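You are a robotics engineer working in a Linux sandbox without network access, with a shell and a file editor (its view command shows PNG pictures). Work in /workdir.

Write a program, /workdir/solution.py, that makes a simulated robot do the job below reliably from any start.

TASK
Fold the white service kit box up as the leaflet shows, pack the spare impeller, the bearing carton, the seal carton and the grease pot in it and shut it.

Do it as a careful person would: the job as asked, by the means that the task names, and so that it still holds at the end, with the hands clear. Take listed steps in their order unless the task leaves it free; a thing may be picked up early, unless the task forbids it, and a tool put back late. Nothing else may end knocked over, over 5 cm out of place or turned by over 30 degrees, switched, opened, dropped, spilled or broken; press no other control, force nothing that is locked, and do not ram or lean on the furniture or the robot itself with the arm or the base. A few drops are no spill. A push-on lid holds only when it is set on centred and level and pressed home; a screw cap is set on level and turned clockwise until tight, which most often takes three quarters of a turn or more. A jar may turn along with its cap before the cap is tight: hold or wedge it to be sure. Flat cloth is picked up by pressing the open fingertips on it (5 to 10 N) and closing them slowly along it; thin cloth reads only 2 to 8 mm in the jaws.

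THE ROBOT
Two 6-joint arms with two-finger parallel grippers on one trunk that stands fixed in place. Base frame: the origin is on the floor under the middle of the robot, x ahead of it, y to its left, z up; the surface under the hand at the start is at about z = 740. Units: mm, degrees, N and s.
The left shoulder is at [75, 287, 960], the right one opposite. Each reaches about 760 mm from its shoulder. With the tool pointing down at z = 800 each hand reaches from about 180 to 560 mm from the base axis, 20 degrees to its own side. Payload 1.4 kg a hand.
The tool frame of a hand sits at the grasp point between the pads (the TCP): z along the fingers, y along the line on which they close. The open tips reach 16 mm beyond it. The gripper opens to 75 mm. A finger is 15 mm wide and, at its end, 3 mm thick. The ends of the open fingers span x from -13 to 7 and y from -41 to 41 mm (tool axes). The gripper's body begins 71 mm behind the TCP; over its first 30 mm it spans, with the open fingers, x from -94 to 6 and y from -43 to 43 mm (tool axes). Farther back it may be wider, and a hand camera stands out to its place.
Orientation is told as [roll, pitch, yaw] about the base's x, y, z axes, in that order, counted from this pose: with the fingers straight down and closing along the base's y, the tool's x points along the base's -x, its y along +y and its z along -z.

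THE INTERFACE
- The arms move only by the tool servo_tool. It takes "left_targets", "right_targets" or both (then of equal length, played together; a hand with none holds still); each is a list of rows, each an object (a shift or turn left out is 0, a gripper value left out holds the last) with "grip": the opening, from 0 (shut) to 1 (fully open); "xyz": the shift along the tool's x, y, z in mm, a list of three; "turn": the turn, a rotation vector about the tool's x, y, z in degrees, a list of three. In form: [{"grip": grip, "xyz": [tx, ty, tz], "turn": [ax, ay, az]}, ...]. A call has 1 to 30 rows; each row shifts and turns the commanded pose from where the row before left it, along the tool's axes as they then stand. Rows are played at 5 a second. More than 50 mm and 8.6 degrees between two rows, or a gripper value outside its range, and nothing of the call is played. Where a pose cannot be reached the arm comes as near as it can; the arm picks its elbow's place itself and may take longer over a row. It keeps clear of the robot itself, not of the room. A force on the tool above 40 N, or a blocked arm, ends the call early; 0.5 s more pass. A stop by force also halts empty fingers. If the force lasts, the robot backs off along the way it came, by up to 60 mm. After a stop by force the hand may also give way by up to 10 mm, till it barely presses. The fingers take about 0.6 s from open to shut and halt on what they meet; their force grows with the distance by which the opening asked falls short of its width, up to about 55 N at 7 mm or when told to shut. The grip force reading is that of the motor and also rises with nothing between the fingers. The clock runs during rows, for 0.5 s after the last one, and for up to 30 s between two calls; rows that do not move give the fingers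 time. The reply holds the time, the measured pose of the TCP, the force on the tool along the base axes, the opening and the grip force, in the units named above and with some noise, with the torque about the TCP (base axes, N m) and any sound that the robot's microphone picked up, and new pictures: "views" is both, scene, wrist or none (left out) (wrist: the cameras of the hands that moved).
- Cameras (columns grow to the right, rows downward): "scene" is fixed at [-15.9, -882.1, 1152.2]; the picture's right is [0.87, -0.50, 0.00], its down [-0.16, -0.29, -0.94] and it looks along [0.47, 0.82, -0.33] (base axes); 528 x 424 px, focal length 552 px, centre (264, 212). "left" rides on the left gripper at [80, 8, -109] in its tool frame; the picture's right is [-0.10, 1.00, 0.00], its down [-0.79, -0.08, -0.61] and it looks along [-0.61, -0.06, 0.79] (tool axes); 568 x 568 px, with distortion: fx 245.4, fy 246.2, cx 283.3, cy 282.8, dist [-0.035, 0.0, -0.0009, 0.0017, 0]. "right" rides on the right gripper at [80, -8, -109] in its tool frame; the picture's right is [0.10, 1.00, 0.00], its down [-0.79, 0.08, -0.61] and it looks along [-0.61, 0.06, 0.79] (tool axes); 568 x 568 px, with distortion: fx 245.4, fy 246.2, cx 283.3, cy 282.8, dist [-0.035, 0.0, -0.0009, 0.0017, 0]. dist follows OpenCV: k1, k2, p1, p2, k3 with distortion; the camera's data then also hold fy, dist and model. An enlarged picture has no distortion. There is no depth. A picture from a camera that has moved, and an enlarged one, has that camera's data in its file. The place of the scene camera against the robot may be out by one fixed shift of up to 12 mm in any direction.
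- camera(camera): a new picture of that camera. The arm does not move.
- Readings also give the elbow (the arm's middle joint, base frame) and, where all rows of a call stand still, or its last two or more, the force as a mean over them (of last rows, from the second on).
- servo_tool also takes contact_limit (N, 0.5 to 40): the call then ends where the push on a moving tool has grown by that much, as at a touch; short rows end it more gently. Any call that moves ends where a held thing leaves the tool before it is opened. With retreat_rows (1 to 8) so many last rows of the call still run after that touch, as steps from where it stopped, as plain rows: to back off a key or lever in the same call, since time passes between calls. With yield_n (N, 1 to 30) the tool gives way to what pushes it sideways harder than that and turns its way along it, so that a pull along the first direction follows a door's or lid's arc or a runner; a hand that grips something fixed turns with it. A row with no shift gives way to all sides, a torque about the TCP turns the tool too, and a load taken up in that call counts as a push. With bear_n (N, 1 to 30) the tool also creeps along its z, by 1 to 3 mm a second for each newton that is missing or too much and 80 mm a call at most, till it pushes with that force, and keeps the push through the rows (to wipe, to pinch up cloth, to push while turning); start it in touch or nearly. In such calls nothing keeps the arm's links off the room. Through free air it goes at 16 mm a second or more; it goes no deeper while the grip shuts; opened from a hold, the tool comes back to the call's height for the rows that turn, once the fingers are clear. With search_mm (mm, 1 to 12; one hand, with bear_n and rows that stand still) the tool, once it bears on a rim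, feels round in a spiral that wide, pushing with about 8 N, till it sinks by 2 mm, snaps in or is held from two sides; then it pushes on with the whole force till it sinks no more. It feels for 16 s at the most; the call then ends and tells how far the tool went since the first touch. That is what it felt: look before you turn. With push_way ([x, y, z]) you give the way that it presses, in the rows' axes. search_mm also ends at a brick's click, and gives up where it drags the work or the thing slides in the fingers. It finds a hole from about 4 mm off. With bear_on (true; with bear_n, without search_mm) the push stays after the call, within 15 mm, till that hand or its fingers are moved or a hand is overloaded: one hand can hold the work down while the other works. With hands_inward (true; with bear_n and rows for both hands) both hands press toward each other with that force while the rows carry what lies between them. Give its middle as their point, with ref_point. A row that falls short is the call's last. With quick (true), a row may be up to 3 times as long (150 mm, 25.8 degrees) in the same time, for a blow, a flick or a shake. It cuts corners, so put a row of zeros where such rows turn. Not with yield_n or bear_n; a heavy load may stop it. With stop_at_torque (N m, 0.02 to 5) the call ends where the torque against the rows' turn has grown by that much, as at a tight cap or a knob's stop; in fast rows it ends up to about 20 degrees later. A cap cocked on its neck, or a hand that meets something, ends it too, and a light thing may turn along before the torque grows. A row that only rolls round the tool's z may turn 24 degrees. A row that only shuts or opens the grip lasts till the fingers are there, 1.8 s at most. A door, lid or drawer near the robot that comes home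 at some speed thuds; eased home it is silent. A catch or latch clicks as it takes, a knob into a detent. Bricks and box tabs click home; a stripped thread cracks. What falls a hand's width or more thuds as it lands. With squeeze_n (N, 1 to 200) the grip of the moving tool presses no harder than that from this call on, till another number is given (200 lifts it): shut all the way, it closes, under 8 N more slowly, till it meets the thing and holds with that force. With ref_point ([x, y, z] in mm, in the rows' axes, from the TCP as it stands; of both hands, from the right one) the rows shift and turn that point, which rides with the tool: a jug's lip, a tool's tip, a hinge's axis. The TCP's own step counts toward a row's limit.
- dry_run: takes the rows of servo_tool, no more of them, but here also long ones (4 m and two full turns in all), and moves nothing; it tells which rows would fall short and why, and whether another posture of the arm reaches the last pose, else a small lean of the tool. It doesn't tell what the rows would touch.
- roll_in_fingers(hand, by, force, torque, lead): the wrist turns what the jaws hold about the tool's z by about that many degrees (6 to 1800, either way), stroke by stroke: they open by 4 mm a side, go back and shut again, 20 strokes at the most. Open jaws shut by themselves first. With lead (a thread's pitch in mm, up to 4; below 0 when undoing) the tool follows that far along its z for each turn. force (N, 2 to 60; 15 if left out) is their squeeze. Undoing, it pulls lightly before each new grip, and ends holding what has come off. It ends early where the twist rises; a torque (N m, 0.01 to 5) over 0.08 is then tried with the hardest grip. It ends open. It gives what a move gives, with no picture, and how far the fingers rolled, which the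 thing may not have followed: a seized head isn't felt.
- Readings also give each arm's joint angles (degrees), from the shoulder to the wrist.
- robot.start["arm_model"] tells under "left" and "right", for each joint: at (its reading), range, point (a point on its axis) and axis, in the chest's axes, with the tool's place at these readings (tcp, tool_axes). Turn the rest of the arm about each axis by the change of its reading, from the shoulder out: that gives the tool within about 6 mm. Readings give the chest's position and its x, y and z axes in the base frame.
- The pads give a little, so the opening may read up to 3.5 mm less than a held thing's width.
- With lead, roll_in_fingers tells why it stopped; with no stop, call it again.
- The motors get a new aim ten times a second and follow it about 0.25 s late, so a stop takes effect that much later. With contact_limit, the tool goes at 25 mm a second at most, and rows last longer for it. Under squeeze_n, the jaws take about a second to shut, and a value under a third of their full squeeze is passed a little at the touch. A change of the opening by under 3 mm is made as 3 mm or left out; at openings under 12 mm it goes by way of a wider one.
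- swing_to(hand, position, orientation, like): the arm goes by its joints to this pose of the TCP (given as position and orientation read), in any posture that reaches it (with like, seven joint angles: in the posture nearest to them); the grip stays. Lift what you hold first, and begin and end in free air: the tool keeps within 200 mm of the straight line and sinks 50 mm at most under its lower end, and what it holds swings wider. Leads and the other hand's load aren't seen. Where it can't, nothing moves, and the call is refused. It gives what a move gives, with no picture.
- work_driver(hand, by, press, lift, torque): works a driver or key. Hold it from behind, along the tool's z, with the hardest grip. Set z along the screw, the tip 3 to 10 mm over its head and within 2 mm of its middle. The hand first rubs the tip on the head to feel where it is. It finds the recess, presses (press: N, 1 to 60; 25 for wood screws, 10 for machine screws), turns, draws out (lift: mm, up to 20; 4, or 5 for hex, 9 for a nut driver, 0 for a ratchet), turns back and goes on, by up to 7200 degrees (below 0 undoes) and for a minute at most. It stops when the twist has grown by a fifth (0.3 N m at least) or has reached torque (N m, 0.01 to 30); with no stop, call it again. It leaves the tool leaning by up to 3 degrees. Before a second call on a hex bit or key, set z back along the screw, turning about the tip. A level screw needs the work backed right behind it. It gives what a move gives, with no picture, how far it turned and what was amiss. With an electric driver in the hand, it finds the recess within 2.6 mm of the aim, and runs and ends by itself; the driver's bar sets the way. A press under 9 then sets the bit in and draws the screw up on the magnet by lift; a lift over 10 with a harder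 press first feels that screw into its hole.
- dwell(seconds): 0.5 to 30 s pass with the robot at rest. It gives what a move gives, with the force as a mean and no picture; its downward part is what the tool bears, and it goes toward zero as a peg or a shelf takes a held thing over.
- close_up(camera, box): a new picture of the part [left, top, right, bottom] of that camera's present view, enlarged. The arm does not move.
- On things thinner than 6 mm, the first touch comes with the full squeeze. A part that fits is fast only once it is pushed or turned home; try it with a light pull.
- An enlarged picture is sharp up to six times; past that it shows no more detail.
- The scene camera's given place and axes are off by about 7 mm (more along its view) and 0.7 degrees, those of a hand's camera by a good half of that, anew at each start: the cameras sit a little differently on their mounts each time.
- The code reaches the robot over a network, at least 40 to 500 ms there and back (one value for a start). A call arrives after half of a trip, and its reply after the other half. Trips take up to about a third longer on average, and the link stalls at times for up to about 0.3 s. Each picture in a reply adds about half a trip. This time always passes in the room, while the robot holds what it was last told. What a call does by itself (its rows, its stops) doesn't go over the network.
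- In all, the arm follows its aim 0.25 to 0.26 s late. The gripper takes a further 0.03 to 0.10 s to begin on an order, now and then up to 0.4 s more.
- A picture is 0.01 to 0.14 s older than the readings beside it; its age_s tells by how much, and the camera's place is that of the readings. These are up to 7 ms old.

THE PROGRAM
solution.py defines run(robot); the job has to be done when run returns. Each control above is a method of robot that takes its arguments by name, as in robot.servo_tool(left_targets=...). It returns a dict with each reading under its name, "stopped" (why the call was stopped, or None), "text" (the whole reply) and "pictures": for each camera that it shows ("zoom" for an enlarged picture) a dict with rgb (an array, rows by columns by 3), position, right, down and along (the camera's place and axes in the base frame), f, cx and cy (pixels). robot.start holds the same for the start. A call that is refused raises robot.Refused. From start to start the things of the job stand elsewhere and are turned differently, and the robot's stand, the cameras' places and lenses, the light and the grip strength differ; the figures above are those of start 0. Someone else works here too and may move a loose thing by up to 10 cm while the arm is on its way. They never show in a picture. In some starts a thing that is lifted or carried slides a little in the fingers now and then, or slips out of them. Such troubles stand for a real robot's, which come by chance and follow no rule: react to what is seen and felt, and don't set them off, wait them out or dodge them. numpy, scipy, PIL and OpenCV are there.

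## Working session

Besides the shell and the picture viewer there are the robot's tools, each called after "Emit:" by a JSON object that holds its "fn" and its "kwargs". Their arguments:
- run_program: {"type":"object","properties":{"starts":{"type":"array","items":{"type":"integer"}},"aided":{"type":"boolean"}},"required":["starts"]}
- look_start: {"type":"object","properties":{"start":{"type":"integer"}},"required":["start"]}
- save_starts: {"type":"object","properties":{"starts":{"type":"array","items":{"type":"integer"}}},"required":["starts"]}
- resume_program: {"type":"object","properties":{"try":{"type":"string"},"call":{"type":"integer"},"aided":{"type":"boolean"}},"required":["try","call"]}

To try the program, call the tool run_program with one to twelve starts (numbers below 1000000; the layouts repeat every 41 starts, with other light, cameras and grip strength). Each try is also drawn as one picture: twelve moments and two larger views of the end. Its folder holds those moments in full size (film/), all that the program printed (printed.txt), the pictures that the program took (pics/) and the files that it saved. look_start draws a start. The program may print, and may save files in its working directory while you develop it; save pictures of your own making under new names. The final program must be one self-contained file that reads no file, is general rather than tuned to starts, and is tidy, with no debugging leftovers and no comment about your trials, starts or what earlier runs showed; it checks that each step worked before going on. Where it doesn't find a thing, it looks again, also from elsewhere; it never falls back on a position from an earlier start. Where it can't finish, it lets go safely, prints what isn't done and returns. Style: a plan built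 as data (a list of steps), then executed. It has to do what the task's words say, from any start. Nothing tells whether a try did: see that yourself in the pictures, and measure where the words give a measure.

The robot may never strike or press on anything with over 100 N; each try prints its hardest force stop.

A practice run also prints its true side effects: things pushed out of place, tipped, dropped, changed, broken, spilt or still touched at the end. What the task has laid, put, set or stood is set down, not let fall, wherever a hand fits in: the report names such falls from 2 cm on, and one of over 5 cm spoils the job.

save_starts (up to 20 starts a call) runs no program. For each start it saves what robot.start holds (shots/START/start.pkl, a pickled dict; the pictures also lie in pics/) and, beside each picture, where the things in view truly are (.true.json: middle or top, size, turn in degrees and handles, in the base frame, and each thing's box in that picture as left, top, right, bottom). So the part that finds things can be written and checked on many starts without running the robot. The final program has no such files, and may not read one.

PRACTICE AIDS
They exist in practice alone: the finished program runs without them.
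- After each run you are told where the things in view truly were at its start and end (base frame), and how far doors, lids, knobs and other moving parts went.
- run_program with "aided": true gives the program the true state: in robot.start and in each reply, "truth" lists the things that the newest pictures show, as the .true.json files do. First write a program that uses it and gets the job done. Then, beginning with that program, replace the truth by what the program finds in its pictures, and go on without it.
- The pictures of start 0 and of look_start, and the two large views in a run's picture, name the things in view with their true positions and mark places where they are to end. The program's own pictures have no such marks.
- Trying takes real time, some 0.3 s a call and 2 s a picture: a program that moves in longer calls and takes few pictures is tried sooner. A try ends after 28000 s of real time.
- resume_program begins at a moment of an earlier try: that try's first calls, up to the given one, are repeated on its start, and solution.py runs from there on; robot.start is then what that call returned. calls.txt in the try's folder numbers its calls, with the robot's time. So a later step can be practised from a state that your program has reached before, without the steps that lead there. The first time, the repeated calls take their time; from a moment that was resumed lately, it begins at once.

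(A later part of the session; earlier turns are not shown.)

```bash
cd /workdir; cat src/p2_sight.py
```

```text
# --------------------------------------------------------------------------- seeing

def rim_samples():
    """Points along the panels' rims: place, outward normal, panel and whether the rim is cut."""
    rims = []
    for i, panel in enumerate(PANELS):
        for k, (a, b) in enumerate(zip(panel.corners, np.roll(panel.corners, -1, 0))):
            rims.append((a, b, panel.normals[k], i, k not in panel.creases))
    for s in (-1, 1):
        rims.append(([36 * s, -77.1, CARD / 2], [70 * s, -77.1, CARD / 2], -Y, 0, True))
    samples = []
    for a, b, normal, i, cut in rims:
        a, b = np.array(a, float), np.array(b, float)
        count = int((norm(b - a) - 3) / 5)
        for t in (np.arange(count) + 0.8) / (count + 0.6):
            p = a + (b - a) * t
            on_tab = PANELS[i].name == "inner wall" and p[1] < -192 and 33 < abs(p[0]) < 73
            if not on_tab:
                samples.append((p, normal, i, cut))
    return [np.array(column) for column in zip(*samples)]


def lineage():
    """For each panel, the creases that move it."""
    table = np.zeros((len(PANELS), len(PANELS)), bool)
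    for i, panel in enumerate(PANELS[1:], 1):
        table[i] = table[INDEX[panel.parent]]
        table[i, i] = True
    return table


RIM, RIM_NORMAL, RIM_PANEL, RIM_CUT = rim_samples()
MOVED_BY = lineage()


def tints(rgb):
    """Colours as red against green, blue against green and brightness, in logarithms."""
    red, green, blue = parts(np.log(rgb + 6))
    return np.stack([red - green, blue - green, (red + green + blue) / 3], -1)


COLOURS = {     # tests on a pixel's tints, counted from those of the table
    "table": lambda red, blue, light: (abs(red) < 0.08) & (abs(blue) < 0.08) & (abs(light + 0.12) < 0.58),
    "card": lambda red, blue, light: (abs(red - 0.17) < 0.15) & (abs(blue + 0.19) < 0.17) & (red - blue > 0.15) & (light > -0.2),
    "black": lambda red, blue, light: (light + blue - red < -0.75) & (abs(red - 0.1) < 0.25) & (blue > -0.4),
    "green": lambda red, blue, light: (red < -0.2) & (blue < -0.25),
    "orange": lambda red, blue, light: (red > 0.4) & (blue < -0.5),
    "red": lambda red, blue, light: (red > 0.5) & (blue > -0.4)}


class View:
    """A picture with its camera's place."""

    def __init__(self, picture):
        self.rgb = np.asarray(picture["rgb"], np.float32)
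        self.eye = np.array(picture["position"], float)
        self.axes = np.c_[picture["right"], picture["down"], picture["along"]]
        self.focal = np.array([picture["f"], picture.get("fy", picture["f"])])
        self.centre = np.array([picture["cx"], picture["cy"]])
        self.dist = picture.get("dist", [0] * 5)
        self.size = np.array(self.rgb.shape[1::-1])
        self.arms = None        # the pixels that the arms may cover
        self.source = None      # the camera's name, the link angles and the camera's stated mount
        self.table = None       # the table's tints in this camera
        self.masks = {}

    @cached_property
    def red(self):
        return gaussian_filter(self.rgb[..., 0], 0.6)

    @cached_property
    def bright(self):
        return max(np.percentile(self.red, 97), 120)

    def mask(self, colour):
        if colour not in self.masks:
            shades = tints(cv2.GaussianBlur(self.rgb, (0, 0), 0.8)) - self.table
            self.masks.update({name: test(*parts(shades)) for name, test in COLOURS.items()})
        return self.masks[colour]

    def at(self, image, points):
        """An image's values where these points show, and 0 where they don't."""
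        pixels = np.clip(self.project(points) + 0.5, 0, self.size - 1).astype(int)
        return image[pixels[..., 1], pixels[..., 0]] * self.shows(points)

    def table_tints(self):
        """The table is the bluest large thing ahead of the robot."""
        points = grid(range(340, 700, 10), range(-500, 500, 10), TABLE)
        rgb = np.stack([self.at(self.rgb[..., k], points).ravel() for k in range(3)], 1)
        shades = tints(rgb[rgb.max(1) > 80])
        blue = shades[:, 1] - shades[:, 0]
        return np.median(shades[(blue >= np.percentile(blue, 70)) & (blue <= np.percentile(blue, 95))], 0)

    def project(self, points):
        d = (points - self.eye) @ self.axes
        x, y = parts(d[..., :2] / np.maximum(d[..., 2:], 1))
        k1, k2, p1, p2, _ = self.dist
        rr = np.minimum(x * x + y * y, 4)
        gain = 1 + k1 * rr + k2 * rr * rr
        bent = [x * gain + 2 * p1 * x * y + p2 * (rr + 2 * x * x), y * gain + p1 * (rr + 2 * y * y) + 2 * p2 * x * y]
        return np.stack(bent, -1) * self.focal + self.centre

    def rays(self, pixels):
        matrix = np.array([[self.focal[0], 0, self.centre[0]], [0, self.focal[1], self.centre[1]], [0, 0, 1]])
        xy = cv2.undistortPoints(np.array(pixels, float).reshape(-1, 1, 2), matrix, np.array(self.dist, float))[:, 0]
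        return np.c_[xy, np.ones(len(xy))] @ self.axes.T

    def on_level(self, pixels, z):
        rays = self.rays(pixels)
        return self.eye + rays * ((z - self.eye[2]) / rays[:, 2:])

    def shows(self, points, border=0):
        d, pixels = points - self.eye, self.project(points)
        ahead = d @ self.axes[:, 2] > np.maximum(20, 0.5 * norm(d))
        return ahead & (pixels > border).all(-1) & (pixels < self.size - 1 - border).all(-1)

    def mark_arms(self, segments, cell=8):
        pixels = grid(*(np.arange(cell / 2, size + cell / 2, cell) for size in self.size[::-1]), 0)[..., 1::-1]
        rays = unit(self.rays(pixels))
        lengths = (self.eye[2] - TABLE) / np.maximum(-rays[:, 2:], 0.25)
        ends = self.eye + np.stack([35 * rays, lengths * rays], 1)
        covered = (segment_gaps(ends[:, None, None], segments) < RADII + 4).any((1, 2)).reshape(pixels.shape[:2])
        self.arms = covered.repeat(cell, 0).repeat(cell, 1)[:self.size[1], :self.size[0]]

    def window(self, points, spare):
        """The square part of the picture that shows these points with some mm to spare."""
        pixels = np.clip(self.project(points[:, None] + spare * np.r_[np.eye(3), -np.eye(3)]).reshape(-1, 2), 0, self.size)
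        width = np.clip(np.ptp(pixels, axis=0).max(), 95, self.size.min())
        corner = np.clip((pixels.min(0) + pixels.max(0) - width) / 2, 0, self.size - width)
        return [*corner, *corner + width]


def search_box(views, box, xs, ys, yaws):
    """The place, among these, at which the box's shape covers the most card and the least table."""
    flat = grid(range(-168, 169, 24), range(-216, 370, 24), CARD / 2).reshape(-1, 3)
    gaps = Box((0, 0, 0), 0 * box.angles).distances(flat + TABLE * Z)
    inside = np.array([box.point(p, PANELS[i].name) for p, i in zip(flat, gaps.argmin(0))])[gaps.min(0) < 0]
    around = box.point(grid(range(-180, 181, 20), range(-230, 380, 20), 0).reshape(-1, 3))
    around = around[abs(box.distances(around).min(0) - 20) < 12]
    places = grid(xs, ys, yaws).reshape(-1, 3)
    scores = np.zeros(len(places))
    for view in views:
        evidence = cv2.GaussianBlur(view.mask("card") - view.mask("table").astype(np.float32), (0, 0), 2)
        bare = around[np.isinf(box.hits(view.eye, around)).all(0)]
        local, signs = box.local(np.r_[inside, bare]), np.r_[np.ones(len(inside)), -2 * np.ones(len(bare))]
        for yaw in yaws:
            chosen = places[:, 2] == yaw
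            points = local @ turn(Z, yaw).T + (places[chosen] * [1, 1, 0] + TABLE * Z)[:, None]
            scores[chosen] += view.at(evidence, points) @ signs
    return places[scores.argmax()]


def find_box(views, box, yaws, reach=220):
    """The box's rough place, from a coarse search and a finer one."""
    steps = np.arange(-reach, reach + 1, 20)
    x, y, yaw = search_box(views, box, box.place[0] + steps, box.place[1] + steps, yaws)
    steps = np.arange(-4, 5)
    return search_box(views, box, x + 5 * steps, y + 5 * steps, yaw + 1.5 * steps)


def bare_table(views, points):
    """Whether any of the views shows the table at these points."""
    return np.any([view.at(view.mask("table"), points) for view in views], 0)


def find_bench(views, box):
    """Find the table's near edge and the leaflet's foot where the bare table ends."""
    cell = 4
    points = grid(np.arange(100, 1000, cell), np.arange(-640, 641, cell), TABLE)
    blank = box.distances(points.reshape(-1, 3)).min(0).reshape(points.shape[:2]) < 8
    bare = bare_table(views, points)
    share = bare[:, abs(points[0, :, 1]) < 480].mean(1)
    edge = max(range(6, 80), key=lambda i: share[i:i + 3].sum() - share[i - 6:i].sum())
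    half = LEAFLET_WIDTH / 2
    outside = np.r_[grid((-18, -6), np.linspace(-half, half, 20), 0).reshape(-1, 3),
                    grid((10, 30, 50), (-half - 10, half + 10), 0).reshape(-1, 3)]
    inside = grid((6, 20, 50), np.linspace(8 - half, half - 8, 20), 0).reshape(-1, 3)
    places, best = grid(np.arange(480, 860, cell), np.arange(-300, 301, 10), TABLE).reshape(-1, 3), (-np.inf,)
    for yaw in range(-30, 31, 2):
        cells = ((places[:, None] + np.r_[outside, inside] @ turn(Z, yaw).T - points[0, 0]) / cell + 0.5).astype(int)
        free = (bare | blank)[np.minimum(cells[..., 0], len(bare) - 1), cells[..., 1]]
        scores = free[:, :len(outside)].sum(1) - free[:, len(outside):].sum(1)
        best = max(best, (scores.max(), *places[scores.argmax(), :2], yaw))
    roomy = cv2.erode(bare.astype(np.uint8), np.ones((21, 21)), borderValue=0)[::6, ::6] > 0
    return Bench(points[edge, 0, 0], np.array(best[1:], float), points[::6, ::6][roomy])


def find_item(views, item, bench):
    """Where the views agree on a patch of the item's colour and size on table or card, or None."""
    cell = 4
    points = grid(np.arange(bench.edge - 60, 900, cell), np.arange(-700, 701, cell), TABLE + (item.foot + item.height) / 2)
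    distance = norm(grid(range(-14, 15), range(-14, 15), 0)) * cell
    disc, ring = (part / part.sum() for part in (distance < 0.45 * item.width, abs(distance - item.width / 2 - 22) < 6))
    scores = 0
    for view in views:
        own, table, card = (view.at(view.mask(colour) & ~view.arms, points).astype(np.float32) for colour in (item.colour, "table", "card"))
        patch = np.maximum(cv2.filter2D(own, -1, disc - 1.5 * ring), 0)
        scores += patch * cv2.filter2D(table + card, -1, ring) - 0.5 * cv2.filter2D(table, -1, disc)
    scores[bench.leaflet_room(points) < 0] = 0
    return points.reshape(-1, 3)[scores.argmax()] * [1, 1, 0] + TABLE * Z if scores.max() > 0.15 else None


def fit_item(view, item):
    """Fit an item's outline to the patch of its colour near where it should be; None if that fails."""
    scale = view.focal[0] / norm(item.place - view.eye)
    ring = item.place + np.array([(45 * cosd(a), 45 * sind(a), 0) for a in range(0, 360, 5)])
    view.table = np.r_[view.table[:2], np.percentile(view.at(tints(view.rgb)[..., 2], ring), 60) + 0.2]
    patch = (view.mask(item.colour) & ~view.arms).astype(np.uint8)
    patch = cv2.morphologyEx(patch, cv2.MORPH_OPEN, np.ones((int(scale) + 1,) * 2))
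    count, labels, stats, middles = cv2.connectedComponentsWithStats(cv2.dilate(patch, np.ones((int(10 * scale),) * 2)))
    off = norm(middles - view.project(item.place + Z * item.height / 2)) / scale
    near = [k for k in range(1, count) if off[k] < 45 and stats[k, cv2.CC_STAT_AREA] > (20 * scale) ** 2]
    if not near:
        return None
    pixels = np.argwhere(np.isin(labels, near) & (patch > 0))[:, ::-1]
    ways = np.array([(cosd(a), sind(a)) for a in range(0, 360, 10)])
    extents = (pixels @ ways.T).max(0)

    def placed(x):
        return replace(item, place=np.array([x[0], x[1], item.place[2]]), yaw=x[2])

    def misses(x):
        return ((view.project(placed(x).corners()) @ ways.T).max(0) - extents) / scale - x[3]

    middle = view.on_level(pixels.mean(0), item.place[2] + item.height / 2)[0]
    fit = min((least_squares(misses, [*middle[:2], yaw, 0], loss="soft_l1") for yaw in (1, 31, 61)), key=lambda fit: fit.cost)
    return placed(fit.x) if abs(fit.x[3]) < 3.5 and np.std(fit.fun) < 2.5 else None


@dataclass
class Rims:
    """Points of the panels' rims that a picture should show."""
    index: np.ndarray
    points: np.ndarray
    out: np.ndarray         # the way off the panel
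    along: np.ndarray
    thickness: np.ndarray   # of the cut face as seen, mm
    lit: np.ndarray         # whether the panel's face looks up, and so is brighter than all beside it


def visible_rims(view, box, chosen):
    """Those of the chosen rim points at which the shade should change."""
    index = np.flatnonzero(chosen)
    panels, cut = RIM_PANEL[index], RIM_CUT[index]
    turns = box.turns[panels]
    points, out = apply(turns, RIM[index]) + box.shifts[panels], apply(turns, RIM_NORMAL[index])
    inner = np.sign(((view.eye - box.shifts) * box.turns[:, :, 2]).sum(1))[:, None]
    faces = box.turns[:, :, 2] * inner
    points = points + (faces[panels] - out * inner[panels] * ~cut[:, None]) * CARD / 2
    sight, distance = unit(view.eye - points), norm(view.eye - points)
    facing, thickness = (sight * faces[panels]).sum(1), np.maximum((sight * out).sum(1), 0) * CARD * cut
    seen = view.shows(points, 8) & (facing > 0.17) & ~view.at(view.arms, points)
    seen &= box.hits(view.eye, points - 2 * out).min(0) > 1 - 2 / distance
    behind = box.hits(view.eye, points + 3.5 * unit(out - sight * (sight * out).sum(1)[:, None]))
    unlike = np.isinf(behind.min(0)) | (abs(faces[behind.argmin(0), 2] - faces[panels, 2]) > 0.5)
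    seen &= unlike | (thickness * view.focal[0] / distance > 0.9) | (cut & (panels == 0))
    return Rims(*(a[seen] for a in (index, points, out, cross(turns[:, :, 2], out), thickness, faces[panels, 2] > 0.8)))


def rim_steps(view, rims, reach):
    """Look across each rim for the change of shade: pixel normal, offset of the change and whether there is one.

    The picture gets darker where a cut face begins, or brighter where it ends."""
    pixels = view.project(rims.points)
    tangent = unit(view.project(rims.points + rims.along) - pixels)
    normal = tangent[:, ::-1] * [1, -1]
    normal *= np.sign(((view.project(rims.points + rims.out) - pixels) * normal).sum(1))[:, None]
    span = int(np.ceil(reach.max())) + 2
    offsets = np.arange(-2 * span, 2 * span + 1) / 2

    def drops(skip):
        spots = pixels[:, None] + normal[:, None] * (offsets + skip[:, None])[..., None]
        red = np.mean([map_coordinates(view.red, parts(spots + way * tangent[:, None])[::-1], order=1, mode="nearest") for way in (-1.5, 0, 1.5)], 0)
        return (red[:, :-4] - red[:, 4:]) / (np.maximum(red[:, :-4], red[:, 4:]) + 20), red[:, :-4]

    (darker, inner), (beyond, _) = drops(0 * rims.thickness), drops(rims.thickness * view.focal[0] / norm(rims.points - view.eye))
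    step = np.where(rims.lit[:, None], darker * (inner > 0.55 * view.bright), np.maximum(darker, 0) - np.minimum(beyond, 0))
    offsets = offsets[2:-2]
    best = (np.minimum(step, 0.3 + 0.1 * step) * np.exp(-(offsets / reach[:, None]) ** 2)
            * (abs(offsets) <= reach[:, None])).argmax(1)
    rows = np.arange(len(best))
    for _ in range(2):
        best = np.clip(best, 1, len(offsets) - 2)
        best = best - 1 + np.stack([step[rows, best + k] for k in (-1, 0, 1)]).argmax(0)
    best = np.clip(best, 1, len(offsets) - 2)
    a, b, c = (step[rows, best + k] for k in (-1, 0, 1))
    return normal, offsets[best] + np.clip(0.25 * (a - c) / (a - 2 * b + c - 1e-6), -0.5, 0.5), b > np.where(rims.lit, 0.1, 0.07)


def moved_rims(creases):
    return MOVED_BY[:, [INDEX[name] for name in creases]].any(1)[RIM_PANEL]


def rim_score(views, box, creases):
    """How well the rims that these creases move match the pictures."""
    score = 0.0
    for view in views:
        rims = visible_rims(view, box, moved_rims(creases))
        if len(rims.index):
            reach = np.maximum(2, 2.2 * view.focal[0] / norm(rims.points - view.eye))
            _, offset, found = rim_steps(view, rims, reach)
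            score += (found * np.clip(1.1 - 0.5 * (offset / reach) ** 2, 0, 1) - 0.45).sum()
            score -= (view.at(view.mask("table"), rims.points - 6 * rims.out) * np.where(rims.lit, 1, 0.3)).sum()
    return score


def find_shape(views, boxes, creases):
    """Starting from each of these shapes, turn crease after crease to where the most rim shows."""
    found = []
    for start in boxes:
        def score(bent, names):
            return rim_score(views, bent, names) - np.minimum(((bent.angles - start.angles) / 10) ** 2, 7).sum()
        box = start
        for coarse in (True, False):
            for name in sorted(creases, key=INDEX.get):
                angles = box.angle(name) + (np.arange(-120, 121, 3) if coarse else np.arange(-6, 6.1, 1.5))
                box = max((box.folded({name: angle}) for angle in angles if -22 < angle < 122), key=lambda bent: score(bent, [name]))
        found.append((score(box, creases), box))
    return max(found, key=lambda entry: entry[0])[1]


ARM_SPREAD = [0.6, 0.7, 0.8, 1.8, 1.5, 2.8,     # joint offsets, degrees
              2, 2, 2, 0.6, 1.2,                # shift and tilt of the shoulder
              3, 3, 3.5, 0.3, 0.3, 0.3]         # shift and turn of the camera on its mount
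SLOT = {"left": slice(0, 17), "right": slice(17, 34), "scene": slice(34, 40)}
PLACE, ANGLES = slice(40, 43), slice(43, 43 + len(PANELS))
SILHOUETTE_TIP = np.array([3.7, FULL_OPENING / 2 + 2.5, TIP])


class Belief:
    """A Kalman filter over the errors of the arms and cameras and the state of the box."""

    def __init__(self):
        self.x = np.zeros(ANGLES.stop)
        self.cov = np.diag(np.r_[ARM_SPREAD * 2, [9] * 3, [0.7] * 3, [8, 8, 3], [0.03] * len(PANELS)] ** 2)

    @property
    def box(self):
        return Box(self.x[PLACE], self.x[ANGLES])

    def loosen(self, index, value, spread):
        if value is not None:
            self.x[index] = value
        self.cov[index, :] = self.cov[:, index] = 0
        self.cov[index, index] = spread ** 2

    def expect(self, name, angle, spread):
        self.loosen(ANGLES.start + INDEX[name], angle, spread)

    def nudged(self, shift, yaw):
        """The box may have slid by about this much."""
        self.cov[PLACE, PLACE] += np.diag([shift, shift, yaw]) ** 2

    def true_pose(self, hand, q, x=None):
        """Where the tool is when the links stand at the angles q, offsets aside."""
        errors = (self.x if x is None else x)[SLOT[hand]]
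        p, axes = chain(hand, q + errors[:6])[:2]
        tilt = spin([*errors[9:11], 0])
        return shoulder(hand) + errors[6:9] + tilt @ (p - shoulder(hand)), tilt @ axes

    def link_angles(self, hand, p, axes):
        """The inverse of true_pose."""
        errors = self.x[SLOT[hand]]
        tilt = spin([*errors[9:11], 0])
        return joints_for(hand, shoulder(hand) + (p - shoulder(hand) - errors[6:9]) @ tilt, tilt.T @ axes) - errors[:6]

    def camera(self, name, q, mount, x):
        """A camera's true place and axes; mount is its stated pose on the tool or in the room."""
        errors = x[SLOT[name]][-6:]
        p, axes = (np.zeros(3), np.eye(3)) if name == "scene" else self.true_pose(name, q, x)
        return p + axes @ (mount[0] + errors[:3]), axes @ spin(errors[3:]) @ mount[1]

    def absorb(self, jacobian, prior, change, information):
        """Take in a fit whose parameters had this prior covariance and moved by `change`."""
        gain = self.cov @ jacobian.T
        self.x += gain @ np.linalg.solve(prior, change)
        self.cov -= gain @ np.linalg.solve(np.eye(len(prior)) + information @ prior, information) @ gain.T
        self.cov = (self.cov + self.cov.T) / 2

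    def see_fingers(self, view):
        """The two open fingertips in the hand's own picture tell how its camera sits."""
        hand, _, mount = view.source
        dark = cv2.morphologyEx((view.rgb.max(2) < 100).astype(np.uint8), cv2.MORPH_OPEN, np.ones((5, 5)))
        labels = cv2.connectedComponents(dark)[1]
        local = copy(view)

        def pixels(x):
            errors = x[SLOT[hand]][-6:]
            local.eye, local.axes = mount[0] + errors[:3], spin(errors[3:]) @ mount[1]
            return local.project(SILHOUETTE_TIP * [[1, -1, 1], [1, 1, 1]]).ravel()

        found, middle = [], view.size[0] // 2
        for half, left in ((labels[:, :middle], 0), (labels[:, middle:], middle)):
            root = half[-5][half[-5] > 0]
            if not len(root):
                return False
            rows, columns = np.nonzero(half == np.bincount(root).argmax())
            found += [columns[rows <= rows.min() + 4].mean() + left, rows.min() - 0.5]
        miss = found - pixels(self.x)
        jacobian = np.array([pixels(self.x + 0.01 * e) - pixels(self.x) for e in np.eye(len(self.x))]).T * 100
        total = jacobian @ self.cov @ jacobian.T + np.eye(4) * 1.5 ** 2
        if miss @ np.linalg.solve(total, miss) > 25:
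            return False
        gain = self.cov @ jacobian.T @ np.linalg.inv(total)
        self.x += gain @ miss
        self.cov -= gain @ jacobian @ self.cov
        return True

    def see_box(self, view, unsure=()):
        """Fit the box's rims to a picture, but for those that unsure creases move.

        Returns the share of them that was found, or None if hardly any is in view."""
        name, q, mount = view.source
        eye, axes = self.camera(name, q, mount, self.x)
        jacobian = np.zeros((9 + len(PANELS), len(self.x)))
        jacobian[6:, PLACE.start:] = np.eye(3 + len(PANELS))
        for i in range(SLOT[name].start, SLOT[name].stop):
            moved = self.camera(name, q, mount, self.x + 0.01 * np.eye(len(self.x))[i])
            jacobian[:6, i] = np.r_[moved[0] - eye, rotvec(moved[1] @ axes.T)] * 100
        noise = np.r_[[0.5] * 3, [0.12] * 3, [0.02] * 3, [0.02] * len(PANELS)] ** 2
        prior = jacobian @ self.cov @ jacobian.T + np.diag(noise)
        start = np.r_[np.zeros(6), self.x[PLACE.start:]]
        y, spread, inverse = start.copy(), prior, np.linalg.inv(prior)
        for share in (0.3, 0.4, 0.5, 0.6, 1, 1, 1):
            view.eye, view.axes = eye + y[:3], spin(y[3:6]) @ axes
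            box = Box(y[6:9], y[9:])
            rims = visible_rims(view, box, ~moved_rims(unsure))
            index, points = rims.index, rims.points
            if len(index) < 12:
                return None
            pixels = view.project(points)
            gradient = np.stack([view.project(points + 0.1 * e) - pixels for e in np.eye(3)], -1) * 10
            motion = np.einsum("nij,nkj->nki", gradient, self.rim_motion(view, box, index, points))
            tangent = unit(view.project(points + rims.along) - pixels)
            across = np.einsum("nki,ni->nk", motion, tangent[:, ::-1] * [1, -1])
            doubt = np.sqrt(np.einsum("nk,kl,nl->n", across, spread, across))
            scale = np.maximum(norm(gradient[:, 0]), 1)
            normal, offset, found = rim_steps(view, rims, np.clip(2.5 * doubt + 1.5 * scale, 3, 45))
            across = np.einsum("nki,ni->nk", motion, normal)
            sigma = scale * np.where(RIM_CUT[index], np.where(rims.lit, 0.9, 1.4), 2.5)
            move = np.zeros(len(y))
            for width in (3, 1.5, 0.8, 0.5, 0.4):
                miss = (offset - across @ move) / (0.5 * sigma + 0.5 * doubt * max(width - 0.5, 0))
                weight = found / sigma ** 2 / (1 + miss ** 2) ** 2
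                information = across.T @ (across * weight[:, None])
                move = np.linalg.solve(information + inverse, across.T @ (weight * offset) + inverse @ (start - y))
            y += move
            spread = (1 - share) ** 2 * spread + np.linalg.inv(information + inverse)
        good = found & (abs(offset - across @ move) < 0.9 * sigma)
        view.marks = points, good, index, offset / scale
        if good.sum() >= max(12, 0.45 * len(good)):
            self.absorb(jacobian, prior, y - start, information)
        return good.mean()

    @staticmethod
    def rim_motion(view, box, index, points):
        """How rim points move against the camera with each parameter of the fit."""
        count, degree = len(points), np.pi / 180
        hinges = np.array([box.point(panel.hinge, panel.name) for panel in PANELS])
        axes = np.array([box.way(panel.axis, panel.name) for panel in PANELS])
        return np.concatenate([
            np.broadcast_to(-np.eye(3), (count, 3, 3)),
            -cross(np.eye(3)[None], (points - view.eye)[:, None]) * degree,
            np.broadcast_to(np.eye(3)[:2], (count, 2, 3)),
            cross(Z, points - box.origin)[:, None] * degree,
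            cross(axes[None], points[:, None] - hinges) * degree * MOVED_BY[RIM_PANEL[index]][..., None]], 1)
```

```bash
cd /workdir; cat src/p3_motion.py
```

```text
# --------------------------------------------------------------------------- moving

LEAST_GAP = 9.0     # mm between the two arms


@dataclass
class Aim:
    """A wish for one hand: its point `at` (tool frame) is at p and exerts this force and torque."""
    p: np.ndarray
    axes: np.ndarray
    opening: float
    at: np.ndarray = field(default_factory=lambda: TIP * Z)
    force: np.ndarray = field(default_factory=lambda: np.zeros(3))
    torque: np.ndarray = field(default_factory=lambda: np.zeros(3))
    bite: float = 0.0       # the fingers are told to close this much farther than `opening`
    shape: dict = field(default_factory=dict)       # the creases' angles expected by then
    touching: tuple = ()    # the panels that the fingers may touch
    item: Item = None       # the thing that the fingers are after

    @property
    def tcp(self):
        return self.p - apply(self.axes, self.at)

    def shifted(self, by):
        return replace(self, p=self.p + by)

    def eased(self):
        return replace(self, force=np.zeros(3), torque=np.zeros(3))

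    def backed(self, by):
        """The same pose drawn back along the fingers, without force."""
        return self.eased().shifted(-by * self.axes[:, 2])

    def toward(self, other, share):
        def mix(name):
            return getattr(self, name) + (getattr(other, name) - getattr(self, name)) * share
        axes = self.axes @ spin(rotvec(self.axes.T @ other.axes) * share)
        return Aim(mix("p"), axes, mix("opening"), mix("at"), mix("force"), mix("torque"), mix("bite"))


def other(hand):
    return HANDS[1 - HANDS.index(hand)]


def stacked(aims):
    """Many aims as one, with arrays for its numbers."""
    return Aim(*(np.array([getattr(aim, name) for aim in aims], float) for name in ("p", "axes", "opening", "at", "force", "torque")))


def soft_min(margins):
    return -6 * np.log(sum(np.exp(-np.maximum(margin, -600) / 6) for margin in margins))


@dataclass
class Option:
    """One way to make a move, with a score that grows with its margins."""
    score: float
    hand: str
    way: tuple
    aims: list


class Rig:
    """The robot with what is believed about it: moves are wished in true coordinates."""

    def __init__(self, robot):
        self.robot, self.reply, self.belief = robot, robot.start, Belief()
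        self.command, self.wished, self.heading, self.aim, self.grip = {}, {}, {}, {}, {}
        self.bench, self.items = None, deepcopy(KIT)
        self.held = {}          # by hand, the aim at which it took the thing that it holds
        self.rehearsing = False
        self.heard = ""
        self.caution = {"other arm": 0, "body": 0}      # mm kept in addition from what the robot has refused to come near
        self.adrift = set()     # hands whose commanded pose is known only roughly
        for hand in HANDS:
            self.forget_command(hand)
            self.grip[hand] = FULL_OPENING
        self.first = {}         # the cameras' first views, which tell how each sits and tints
        for camera, picture in robot.start["pictures"].items():
            self.first[camera] = self.view(camera, picture=picture)

    @property
    def box(self):
        return self.belief.box

    # readings

    def read_pose(self, hand):
        angles = Rotation.from_euler("xyz", self.reply[hand + "_orientation"], degrees=True)
        return np.array(self.reply[hand + "_position"], float), angles.as_matrix() @ DOWN

    def opening(self, hand):
        return self.reply[hand + "_gripper_width"]

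    def felt(self, hand):
        """The force with which the tool pushes on its surroundings."""
        return -np.array(self.reply[hand + "_wrist_force"], float)

    def link_angles(self, hand):
        """The joint readings corrected for flex and backlash."""
        q = joints_for(hand, *self.read_pose(hand))
        links, lead = chain(hand, q), joints_for(hand, *self.command[hand]) - q
        band = friction(links)
        load = weight_torque(links) - (lead - np.clip(lead, -band, band)) * STIFFNESS
        return q + FLEX * load - BACKLASH * np.clip(lead / 0.3, -1, 1)

    def pose(self, hand):
        return self.belief.true_pose(hand, self.link_angles(hand))

    def where(self, hand, at=None):
        p, axes = self.pose(hand)
        return p + axes @ (self.aim[hand].at if at is None else at)

    def here(self, hand):
        """An aim for the pose that the hand has now, without any force."""
        return Aim(self.where(hand), self.pose(hand)[1], self.opening(hand), self.aim[hand].at, bite=self.aim[hand].bite)

    def capsules(self, hand):
        return arm_capsules(hand, self.link_angles(hand) + self.belief.x[SLOT[hand]][:6], self.opening(hand))

    # pictures

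    def view(self, camera, window=None, picture=None):
        """A picture, or an enlarged part of one, with its camera's true pose."""
        if picture is None and window is None:
            picture = self.robot.camera(camera=camera)["pictures"][camera]
        elif picture is None:
            picture = self.robot.close_up(camera=camera, box=[int(c) for c in window])["pictures"]["zoom"]
        view = View(picture)
        p, axes = (np.zeros(3), np.eye(3)) if camera == "scene" else self.read_pose(camera)
        q = None if camera == "scene" else self.link_angles(camera)
        view.source = camera, q, (axes.T @ (view.eye - p), axes.T @ view.axes)
        view.eye, view.axes = self.belief.camera(*view.source, self.belief.x)
        view.table = self.first[camera].table if camera in self.first else view.table_tints()
        view.mark_arms(np.array([self.capsules(hand) for hand in HANDS]))
        return view

    def close_view(self, hand, points, spare):
        """An enlarged picture of these points from a hand's camera."""
        lens = copy(self.first[hand])
        lens.eye, lens.axes = self.belief.camera(hand, self.link_angles(hand), lens.source[2], self.belief.x)
        return self.view(hand, lens.window(points, spare))

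    def look(self, hand):
        """Refine the box's place against a hand, and notice if it isn't there."""
        share = self.belief.see_box(self.view(hand))
        if share is not None and share < 0.4:
            raise Trouble("the box is not where it was")

    # commands

    def forget_command(self, hand, command=None):
        """Start afresh from where the hand is; the robot now commands this pose, or else the measured one."""
        self.command[hand] = command or self.read_pose(hand)
        self.wished[hand], self.heading[hand] = joints_for(hand, *self.command[hand]), np.zeros(6)
        bite = self.aim[hand].bite if hand in self.aim else 0
        p, axes = self.pose(hand)
        self.aim[hand] = Aim(p + axes[:, 2] * TIP, axes, self.opening(hand), bite=bite)

    def posture(self, hand, aim):
        """The link angles for an aim, their chain, and the joint torques that its push takes."""
        q = self.belief.link_angles(hand, aim.tcp, aim.axes)
        links = chain(hand, q)
        return q, links, apply(cross(links[2], aim.p[..., None, :] - links[3]), aim.force) / 1000 + apply(links[2], aim.torque)

    def command_for(self, hand, aim):
        """The pose to command so that the soft, sticky joints bring the tool to the aim."""
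        q, links, push = self.posture(hand, aim)
        self.heading[hand] = np.clip(self.heading[hand] + (q - self.wished[hand]) / 0.15, -1, 1)
        self.wished[hand] = q
        lead = friction(links) * self.heading[hand] - RESTING_BIAS + push / STIFFNESS
        q = q - FLEX * (weight_torque(links) - push) + BACKLASH * np.clip(lead / 0.3, -1, 1) + lead
        if joint_room(q) < -6:
            raise Trouble(f"the {hand} arm can't reach {aim.p.round()}")
        return chain(hand, np.clip(q, LIMITS[:, 0] + 0.3, LIMITS[:, 1] - 0.3))[:2]

    def move(self, paths, step=10.0, swing=4.0, rest=0, rows_per_call=30, **options):
        """Lead hands through lists of aims, with at most `step` mm and `swing` degrees to a row."""
        saved = dict(self.wished), dict(self.heading)
        poses = {hand: [] for hand in paths}
        last = dict(self.aim)
        try:
            for stage in zip(*paths.values()):
                count = 1
                for hand, aim in zip(paths, stage):
                    before = last[hand]
                    count = max(count, norm(aim.tcp - before.tcp) / step, norm(aim.force - before.force) / 4,
                                norm(rotvec(before.axes.T @ aim.axes)) / swing, abs(aim.opening - before.opening) / 25)
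                count = int(np.ceil(count - 1e-3))
                for hand, aim in zip(paths, stage):
                    between = [last[hand].toward(aim, k / count) for k in range(1, count + 1)]
                    poses[hand] += [(*self.command_for(hand, a), max(a.opening - a.bite, 0)) for a in between]
                    last[hand] = aim
        except Trouble:
            self.wished, self.heading = saved
            raise
        self.aim = last
        self.play({hand: path + path[-1:] * rest for hand, path in poses.items()}, rows_per_call, **options)

    def play(self, poses, rows_per_call, persist=False, **options):
        """Send commanded poses as rows; with persist, go on when the card slips from the fingers."""
        rows, stages = {hand: [] for hand in poses}, []
        before = dict(self.command)
        for k, stage in enumerate(zip(*poses.values())):
            steps = {hand: (p - self.command[hand][0], rotvec(self.command[hand][1].T @ axes))
                     for hand, (p, axes, _) in zip(poses, stage)}
            count = int(max(max(norm(shift) / 49, norm(angle) / 8.5) for shift, angle in steps.values())) + 1
            stages += [k] * count
            for hand, (p, axes, grip) in zip(poses, stage):
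                (shift, angle), now = steps[hand], self.command[hand][1]
                for _ in range(count):
                    row = {"xyz": (now.T @ shift / count).tolist(), "turn": (angle / count).tolist()}
                    if abs(grip - self.grip[hand]) > 0.05:
                        row["grip"], self.grip[hand] = float(np.clip(grip / FULL_OPENING, 0, 1)), grip
                    rows[hand].append(row)
                    now = now @ spin(angle / count)
                self.command[hand] = p, axes
        for first in range(0, len(stages), rows_per_call):
            targets = {hand + "_targets": part[first:first + rows_per_call] for hand, part in rows.items()}
            self.reply = self.robot.servo_tool(**targets, **options)
            stop, short = self.reply["stopped"], "short" in self.reply["text"]
            self.heard += " ".join(re.findall(r"heard:.*", self.reply["text"]))
            if not stop and not short:
                continue
            self.adrift.update(HANDS if stop else poses)
            self.caution = {name: room + 8 * (name in self.reply["text"]) for name, room in self.caution.items()}
            row = re.search(r"row (\d+)", stop or self.reply["text"])
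            k = stages[first + int(row.group(1)) - 1] if row else stages[first]
            if persist and "left the tool" in (stop or ""):
                count = len(poses[hand]) - k
                left = {h: poses[h][k:] if h in poses else [(*before[h], self.grip[h])] * count for h in HANDS}
                self.command = {h: self.read_pose(h) for h in HANDS}
                self.grip.update(dict.fromkeys(poses, -1))
                return self.play(left, rows_per_call, persist - 1, **options)
            for hand in HANDS if stop else poses:
                self.forget_command(hand, None if stop else poses[hand][k - 1][:2] if k else before[hand])
                self.grip[hand] = -1
            raise Trouble(stop or "a move fell short")

    def wait(self, seconds):
        self.reply = self.robot.dwell(seconds=seconds)

    def go(self, hand, *aims, **options):
        self.move({hand: list(aims)}, **options)

    def pinch(self, hand, aim, squeeze):
        """Shut the fingers on card, wait until they are there, and feel that it is between them."""
        for rest in (3, 2, 2):
            self.go(hand, aim, rest=rest, squeeze_n=squeeze)
            if self.opening(hand) < aim.opening + 1:
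                break
        if not 0.3 * aim.opening < self.opening(hand) < aim.opening + 5:
            raise Trouble("the card is not flat in the fingers")

    def track(self, hand, aims, most=30, **options):
        """Go from aim to aim against a load that is only roughly known, making up for what the hand was off."""
        trim = np.zeros(3)
        for aim in aims:
            self.go(hand, aim.shifted(trim), **options)
            trim = trim + 0.7 * (aim.p - self.where(hand))
            trim *= most / max(norm(trim), most)
        return trim

    def land(self, aims):
        """Set fingertips down lightly at their aims, then press where they have come to rest."""
        self.move({hand: [aim.eased().shifted(10 * Z)] for hand, aim in aims.items()}, step=15)
        self.move({hand: [replace(aim.eased(), force=-2 * Z)] for hand, aim in aims.items()}, step=4, rest=1)
        off = {hand: self.where(hand) - aim.p for hand, aim in aims.items()}
        self.move({hand: [aim.shifted(off[hand])] for hand, aim in aims.items()})
        return off

    # travel through free air

    def room(self, hand, q, opening, others, box):
        """How far the arm at these sets of angles keeps from the robot, the table, the box and the leaflet."""
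        segments = arm_capsules(hand, q, opening)
        points = beads(segments)
        balls = np.min([points[..., 2] - BEAD_RADII - TABLE - 10, self.bench.leaflet_room(points) - BEAD_RADII + 20,
                        box.clearances(points, BEAD_RADII, False)], 0)
        return np.min([body_room(segments) - self.caution["body"], arm_gaps(segments, others) - 10 - self.caution["other arm"],
                       balls.min(-1), 4 * joint_room(q) + 10], 0)

    def route(self, hand, start, goal, opening):
        """Joint angles that lead from start to goal clear of everything."""
        others, box = self.capsules(other(hand)), self.box
        ends = np.array([start, goal])
        at_ends = np.maximum(self.room(hand, ends, opening, others, box) - 2, -15)

        def clear(a, b):
            q = np.linspace(a, b, int(abs(b - a).max() / 2.5) + 2)
            need = (at_ends + abs(q[:, None] - ends).max(2) * 0.6).min(1)
            return (self.room(hand, q, opening, others, box) >= np.minimum(need, 22)).all()

        def raised(q, by):
            p, axes = chain(hand, q)[:2]
            return np.clip(joints_for(hand, p + by * Z, axes), LIMITS[:, 0] + 5, LIMITS[:, 1] - 5)

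        if clear(start, goal):
            return [start, goal]
        random = np.random.default_rng(0)
        for attempt in range(150):
            lift, scatter = (30, 70, 120, 180)[attempt % 4], min(attempt // 4, 6) * np.array([4, 2, 2, 4, 4, 6])
            path = [start] + [raised(q + random.normal(size=6) * scatter, lift) for q in (start, goal)] + [goal]
            if all(clear(a, b) for a, b in zip(path, path[1:])):
                return path
        raise Trouble(f"no free way for the {hand} arm")

    def travel(self, hand, aim):
        """Go to an aim through free air."""
        offsets = self.belief.x[SLOT[hand]][:6]
        if hand in self.adrift:
            self.forget_command(hand)
            self.reply = self.robot.swing_to(hand=hand, position=self.reply[hand + "_position"],
                                             orientation=self.reply[hand + "_orientation"])
            self.adrift.discard(hand)
        start, goal = (self.belief.link_angles(hand, a.tcp, a.axes) for a in (self.aim[hand], aim))
        path = self.route(hand, start + offsets, goal + offsets, aim.opening)
        aims = []
        for a, b in zip(path, path[1:]):
            count = int(abs(b - a).max() / 5) + 1
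            for k in range(1, count + 1):
                p, axes = self.belief.true_pose(hand, a + (b - a) * k / count - offsets)
                aims.append(replace(aim, p=p + axes @ aim.at, axes=axes))
        self.go(hand, *aims[:-1], aims[-1].toward(aim, 1), step=45, swing=8, rest=1)

    def park(self, hand):
        """Go to the watch post: clear of the work, with the whole box in view."""
        s = side_of(hand)
        post = Aim(np.array([280, -320.0 * s, 1000]), turn(Z, 15 * s) @ turn(X, 32 * s) @ DOWN @ turn(Y, -25), FULL_OPENING, 0 * Z)
        if norm(self.aim[hand].tcp - post.tcp) > 1:
            self.travel(hand, post)

    def approach(self, hand, aim, sweep=None):
        """Travel to an aim; the other arm first makes way if it stands in the room needed."""
        if self.rehearsing:
            raise Rehearsed
        sweep = self.sweep(hand, [aim]) if sweep is None else sweep
        if arm_room(sweep, self.capsules(other(hand))) < 35:
            self.park(other(hand))
        try:
            self.travel(hand, aim)
        except Trouble:
            self.park(other(hand))
            self.travel(hand, aim)

    # choosing among the ways to do a thing

    def filled(self, hand, aim):
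        """The capsules that an arm fills at these aims, both truly and as commanded."""
        q, links, push = self.posture(hand, aim)
        commanded = q + push * (FLEX + 1 / STIFFNESS) + friction(links) * np.tanh(2 * push)
        return arm_capsules(hand, np.array([q + self.belief.x[SLOT[hand]][:6], commanded]), aim.opening), commanded

    def sweep(self, hand, aims):
        """The capsules that an arm fills on its way through these aims."""
        steps = aims[:1]
        for a, b in zip(aims, aims[1:]):
            count = int(max(norm(b.tcp - a.tcp) / 30, norm(rotvec(a.axes.T @ b.axes)) / 13)) + 1
            steps += [a.toward(b, k / count) for k in range(1, count + 1)]
        return self.filled(hand, stacked(steps))[0]

    def margins(self, hand, aims, box):
        """By how much each aim keeps from each limit, in about comparable units."""
        aim = stacked(aims)
        q, links, push = self.posture(hand, aim)
        segments, commanded = self.filled(hand, aim)
        points = beads(segments[0])
        shaft = apply(points - aim.tcp[:, None], aim.axes[..., 2]) < -12
        card, things, groups = np.zeros(len(aims)), np.full(len(aims), np.inf), {}
        for k, one in enumerate(aims):
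            groups.setdefault((tuple(one.shape.items()), one.touching, one.item), []).append(k)
        for (shape, touching, item), group in groups.items():
            bent, ignored = box.folded(dict(shape)), ON_FINGER[:, None] & np.isin(list(INDEX), touching)
            card[group] = np.where(shaft[group], bent.clearances(points[group], BEAD_RADII, ignored), np.inf).min(1)
            if item:
                rest = [thing.distances(points[group]) - BEAD_RADII for thing in self.items if thing.name != item.name and thing.place is not None]
                things[group] = np.min([bent.clearances(points[group], BEAD_RADII, np.arange(len(PANELS)) == 0) + 6, *rest], (0, 2))
        return {
            "joints": np.minimum(joint_room(q), joint_room(commanded)),
            "load": 40 * (1 - abs(push) / MOST_TORQUE).min(1),
            "lag": (MOST_LAG - norm(chain(hand, commanded)[0] - links[0])) / 2,
            "body": (body_room(segments).min(0) - 6 - self.caution["body"]) / 1.5,
            "leaflet": (self.bench.leaflet_room(points) - BEAD_RADII).min(1) / 1.5,
            "table": 2 * (np.where(shaft, points[..., 2] - BEAD_RADII, np.inf).min(1) - TABLE),
            "edge": np.where(aim.force[:, 2] < -9, (aim.p[:, 0] - self.bench.edge - 15) / 1.5, np.inf),
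            "card": 6 + 2 * card,
            "things": 3 + things}

    def rank(self, path, ways, hands=HANDS):
        """The feasible ways to call path(box, *way), as options with the best first."""
        box, options = self.box, []
        paths = [(way, path(box, *way)) for way in ways]
        if not paths:
            return []
        whole = stacked([aim for _, aims in paths for aim in aims])
        for hand in hands:
            reach = joint_room(self.belief.link_angles(hand, whole.tcp, whole.axes)).reshape(len(paths), -1).min(1)
            chosen = [entry for entry, room in zip(paths, reach) if room > 0]
            for first in range(0, len(chosen), 100):
                batch = chosen[first:first + 100]
                margins = self.margins(hand, [aim for _, aims in batch for aim in aims], box)
                least = np.reshape(list(margins.values()), (len(margins), len(batch), -1)).min(2)
                options += [Option(score, hand, *entry) for score, worst, entry in zip(soft_min(least), least.min(0), batch) if worst > 0]
        return sorted(options, key=lambda option: -option.score)

    def choose(self, path, ways):
        """The hand and the way that suit a one-handed move best."""
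        options = self.rank(path, ways)
        if not options:
            raise OutOfReach("neither arm can do that where things lie")
        return options[0].hand, options[0].way

    def choose_pair(self, path, ways, helping, helps, margin):
        """The best hand and way for a move, and the best way for the other hand to help."""
        options, helps, best = self.rank(path, ways), list(helps), (-np.inf,)
        least = LEAST_GAP + self.caution["other arm"]
        for hand in HANDS:
            workers = [option for option in options if option.hand == hand][:24]
            helpers = self.rank(helping, helps, [other(hand)]) if workers else []
            if not helpers:
                continue
            holds, scores = stacked([helper.aims[0] for helper in helpers]), np.array([helper.score for helper in helpers])
            posts, sweeps = self.filled(other(hand), holds)[0][1], {}
            for worker in workers:
                sweep, joint = self.sweep(hand, worker.aims), margin(stacked(worker.aims), holds)
                hopeful = np.flatnonzero((joint > 0) & (soft_min([worker.score, scores, joint]) > best[0] + 0.3))
                nearest = sweep[1, np.argsort(norm(sweep[1, :, 0, 0] - holds.p.mean(0)))[[0, sweep.shape[1] // 3]]]
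                gaps = arm_gaps(posts[hopeful, None], nearest, 2 * len(FINGER)).min(1) - least
                bounds = soft_min([worker.score, scores[hopeful], joint[hopeful], gaps / 2])
                for bound, k in sorted(zip(bounds[gaps > 0], hopeful[gaps > 0]), reverse=True)[:40]:
                    if bound < best[0] + 0.3:
                        break
                    if k not in sweeps:
                        sweeps[k] = self.sweep(other(hand), helpers[k].aims)
                    gap = arm_room(sweep, sweeps[k]) - least
                    if gap > 0:
                        best = max(best, (soft_min([worker.score, scores[k], joint[k], gap / 2]), hand, worker.way, helpers[k].way))
        if len(best) == 1:
            raise OutOfReach("the arms can't do that together where the box lies")
        return best[1:]
```

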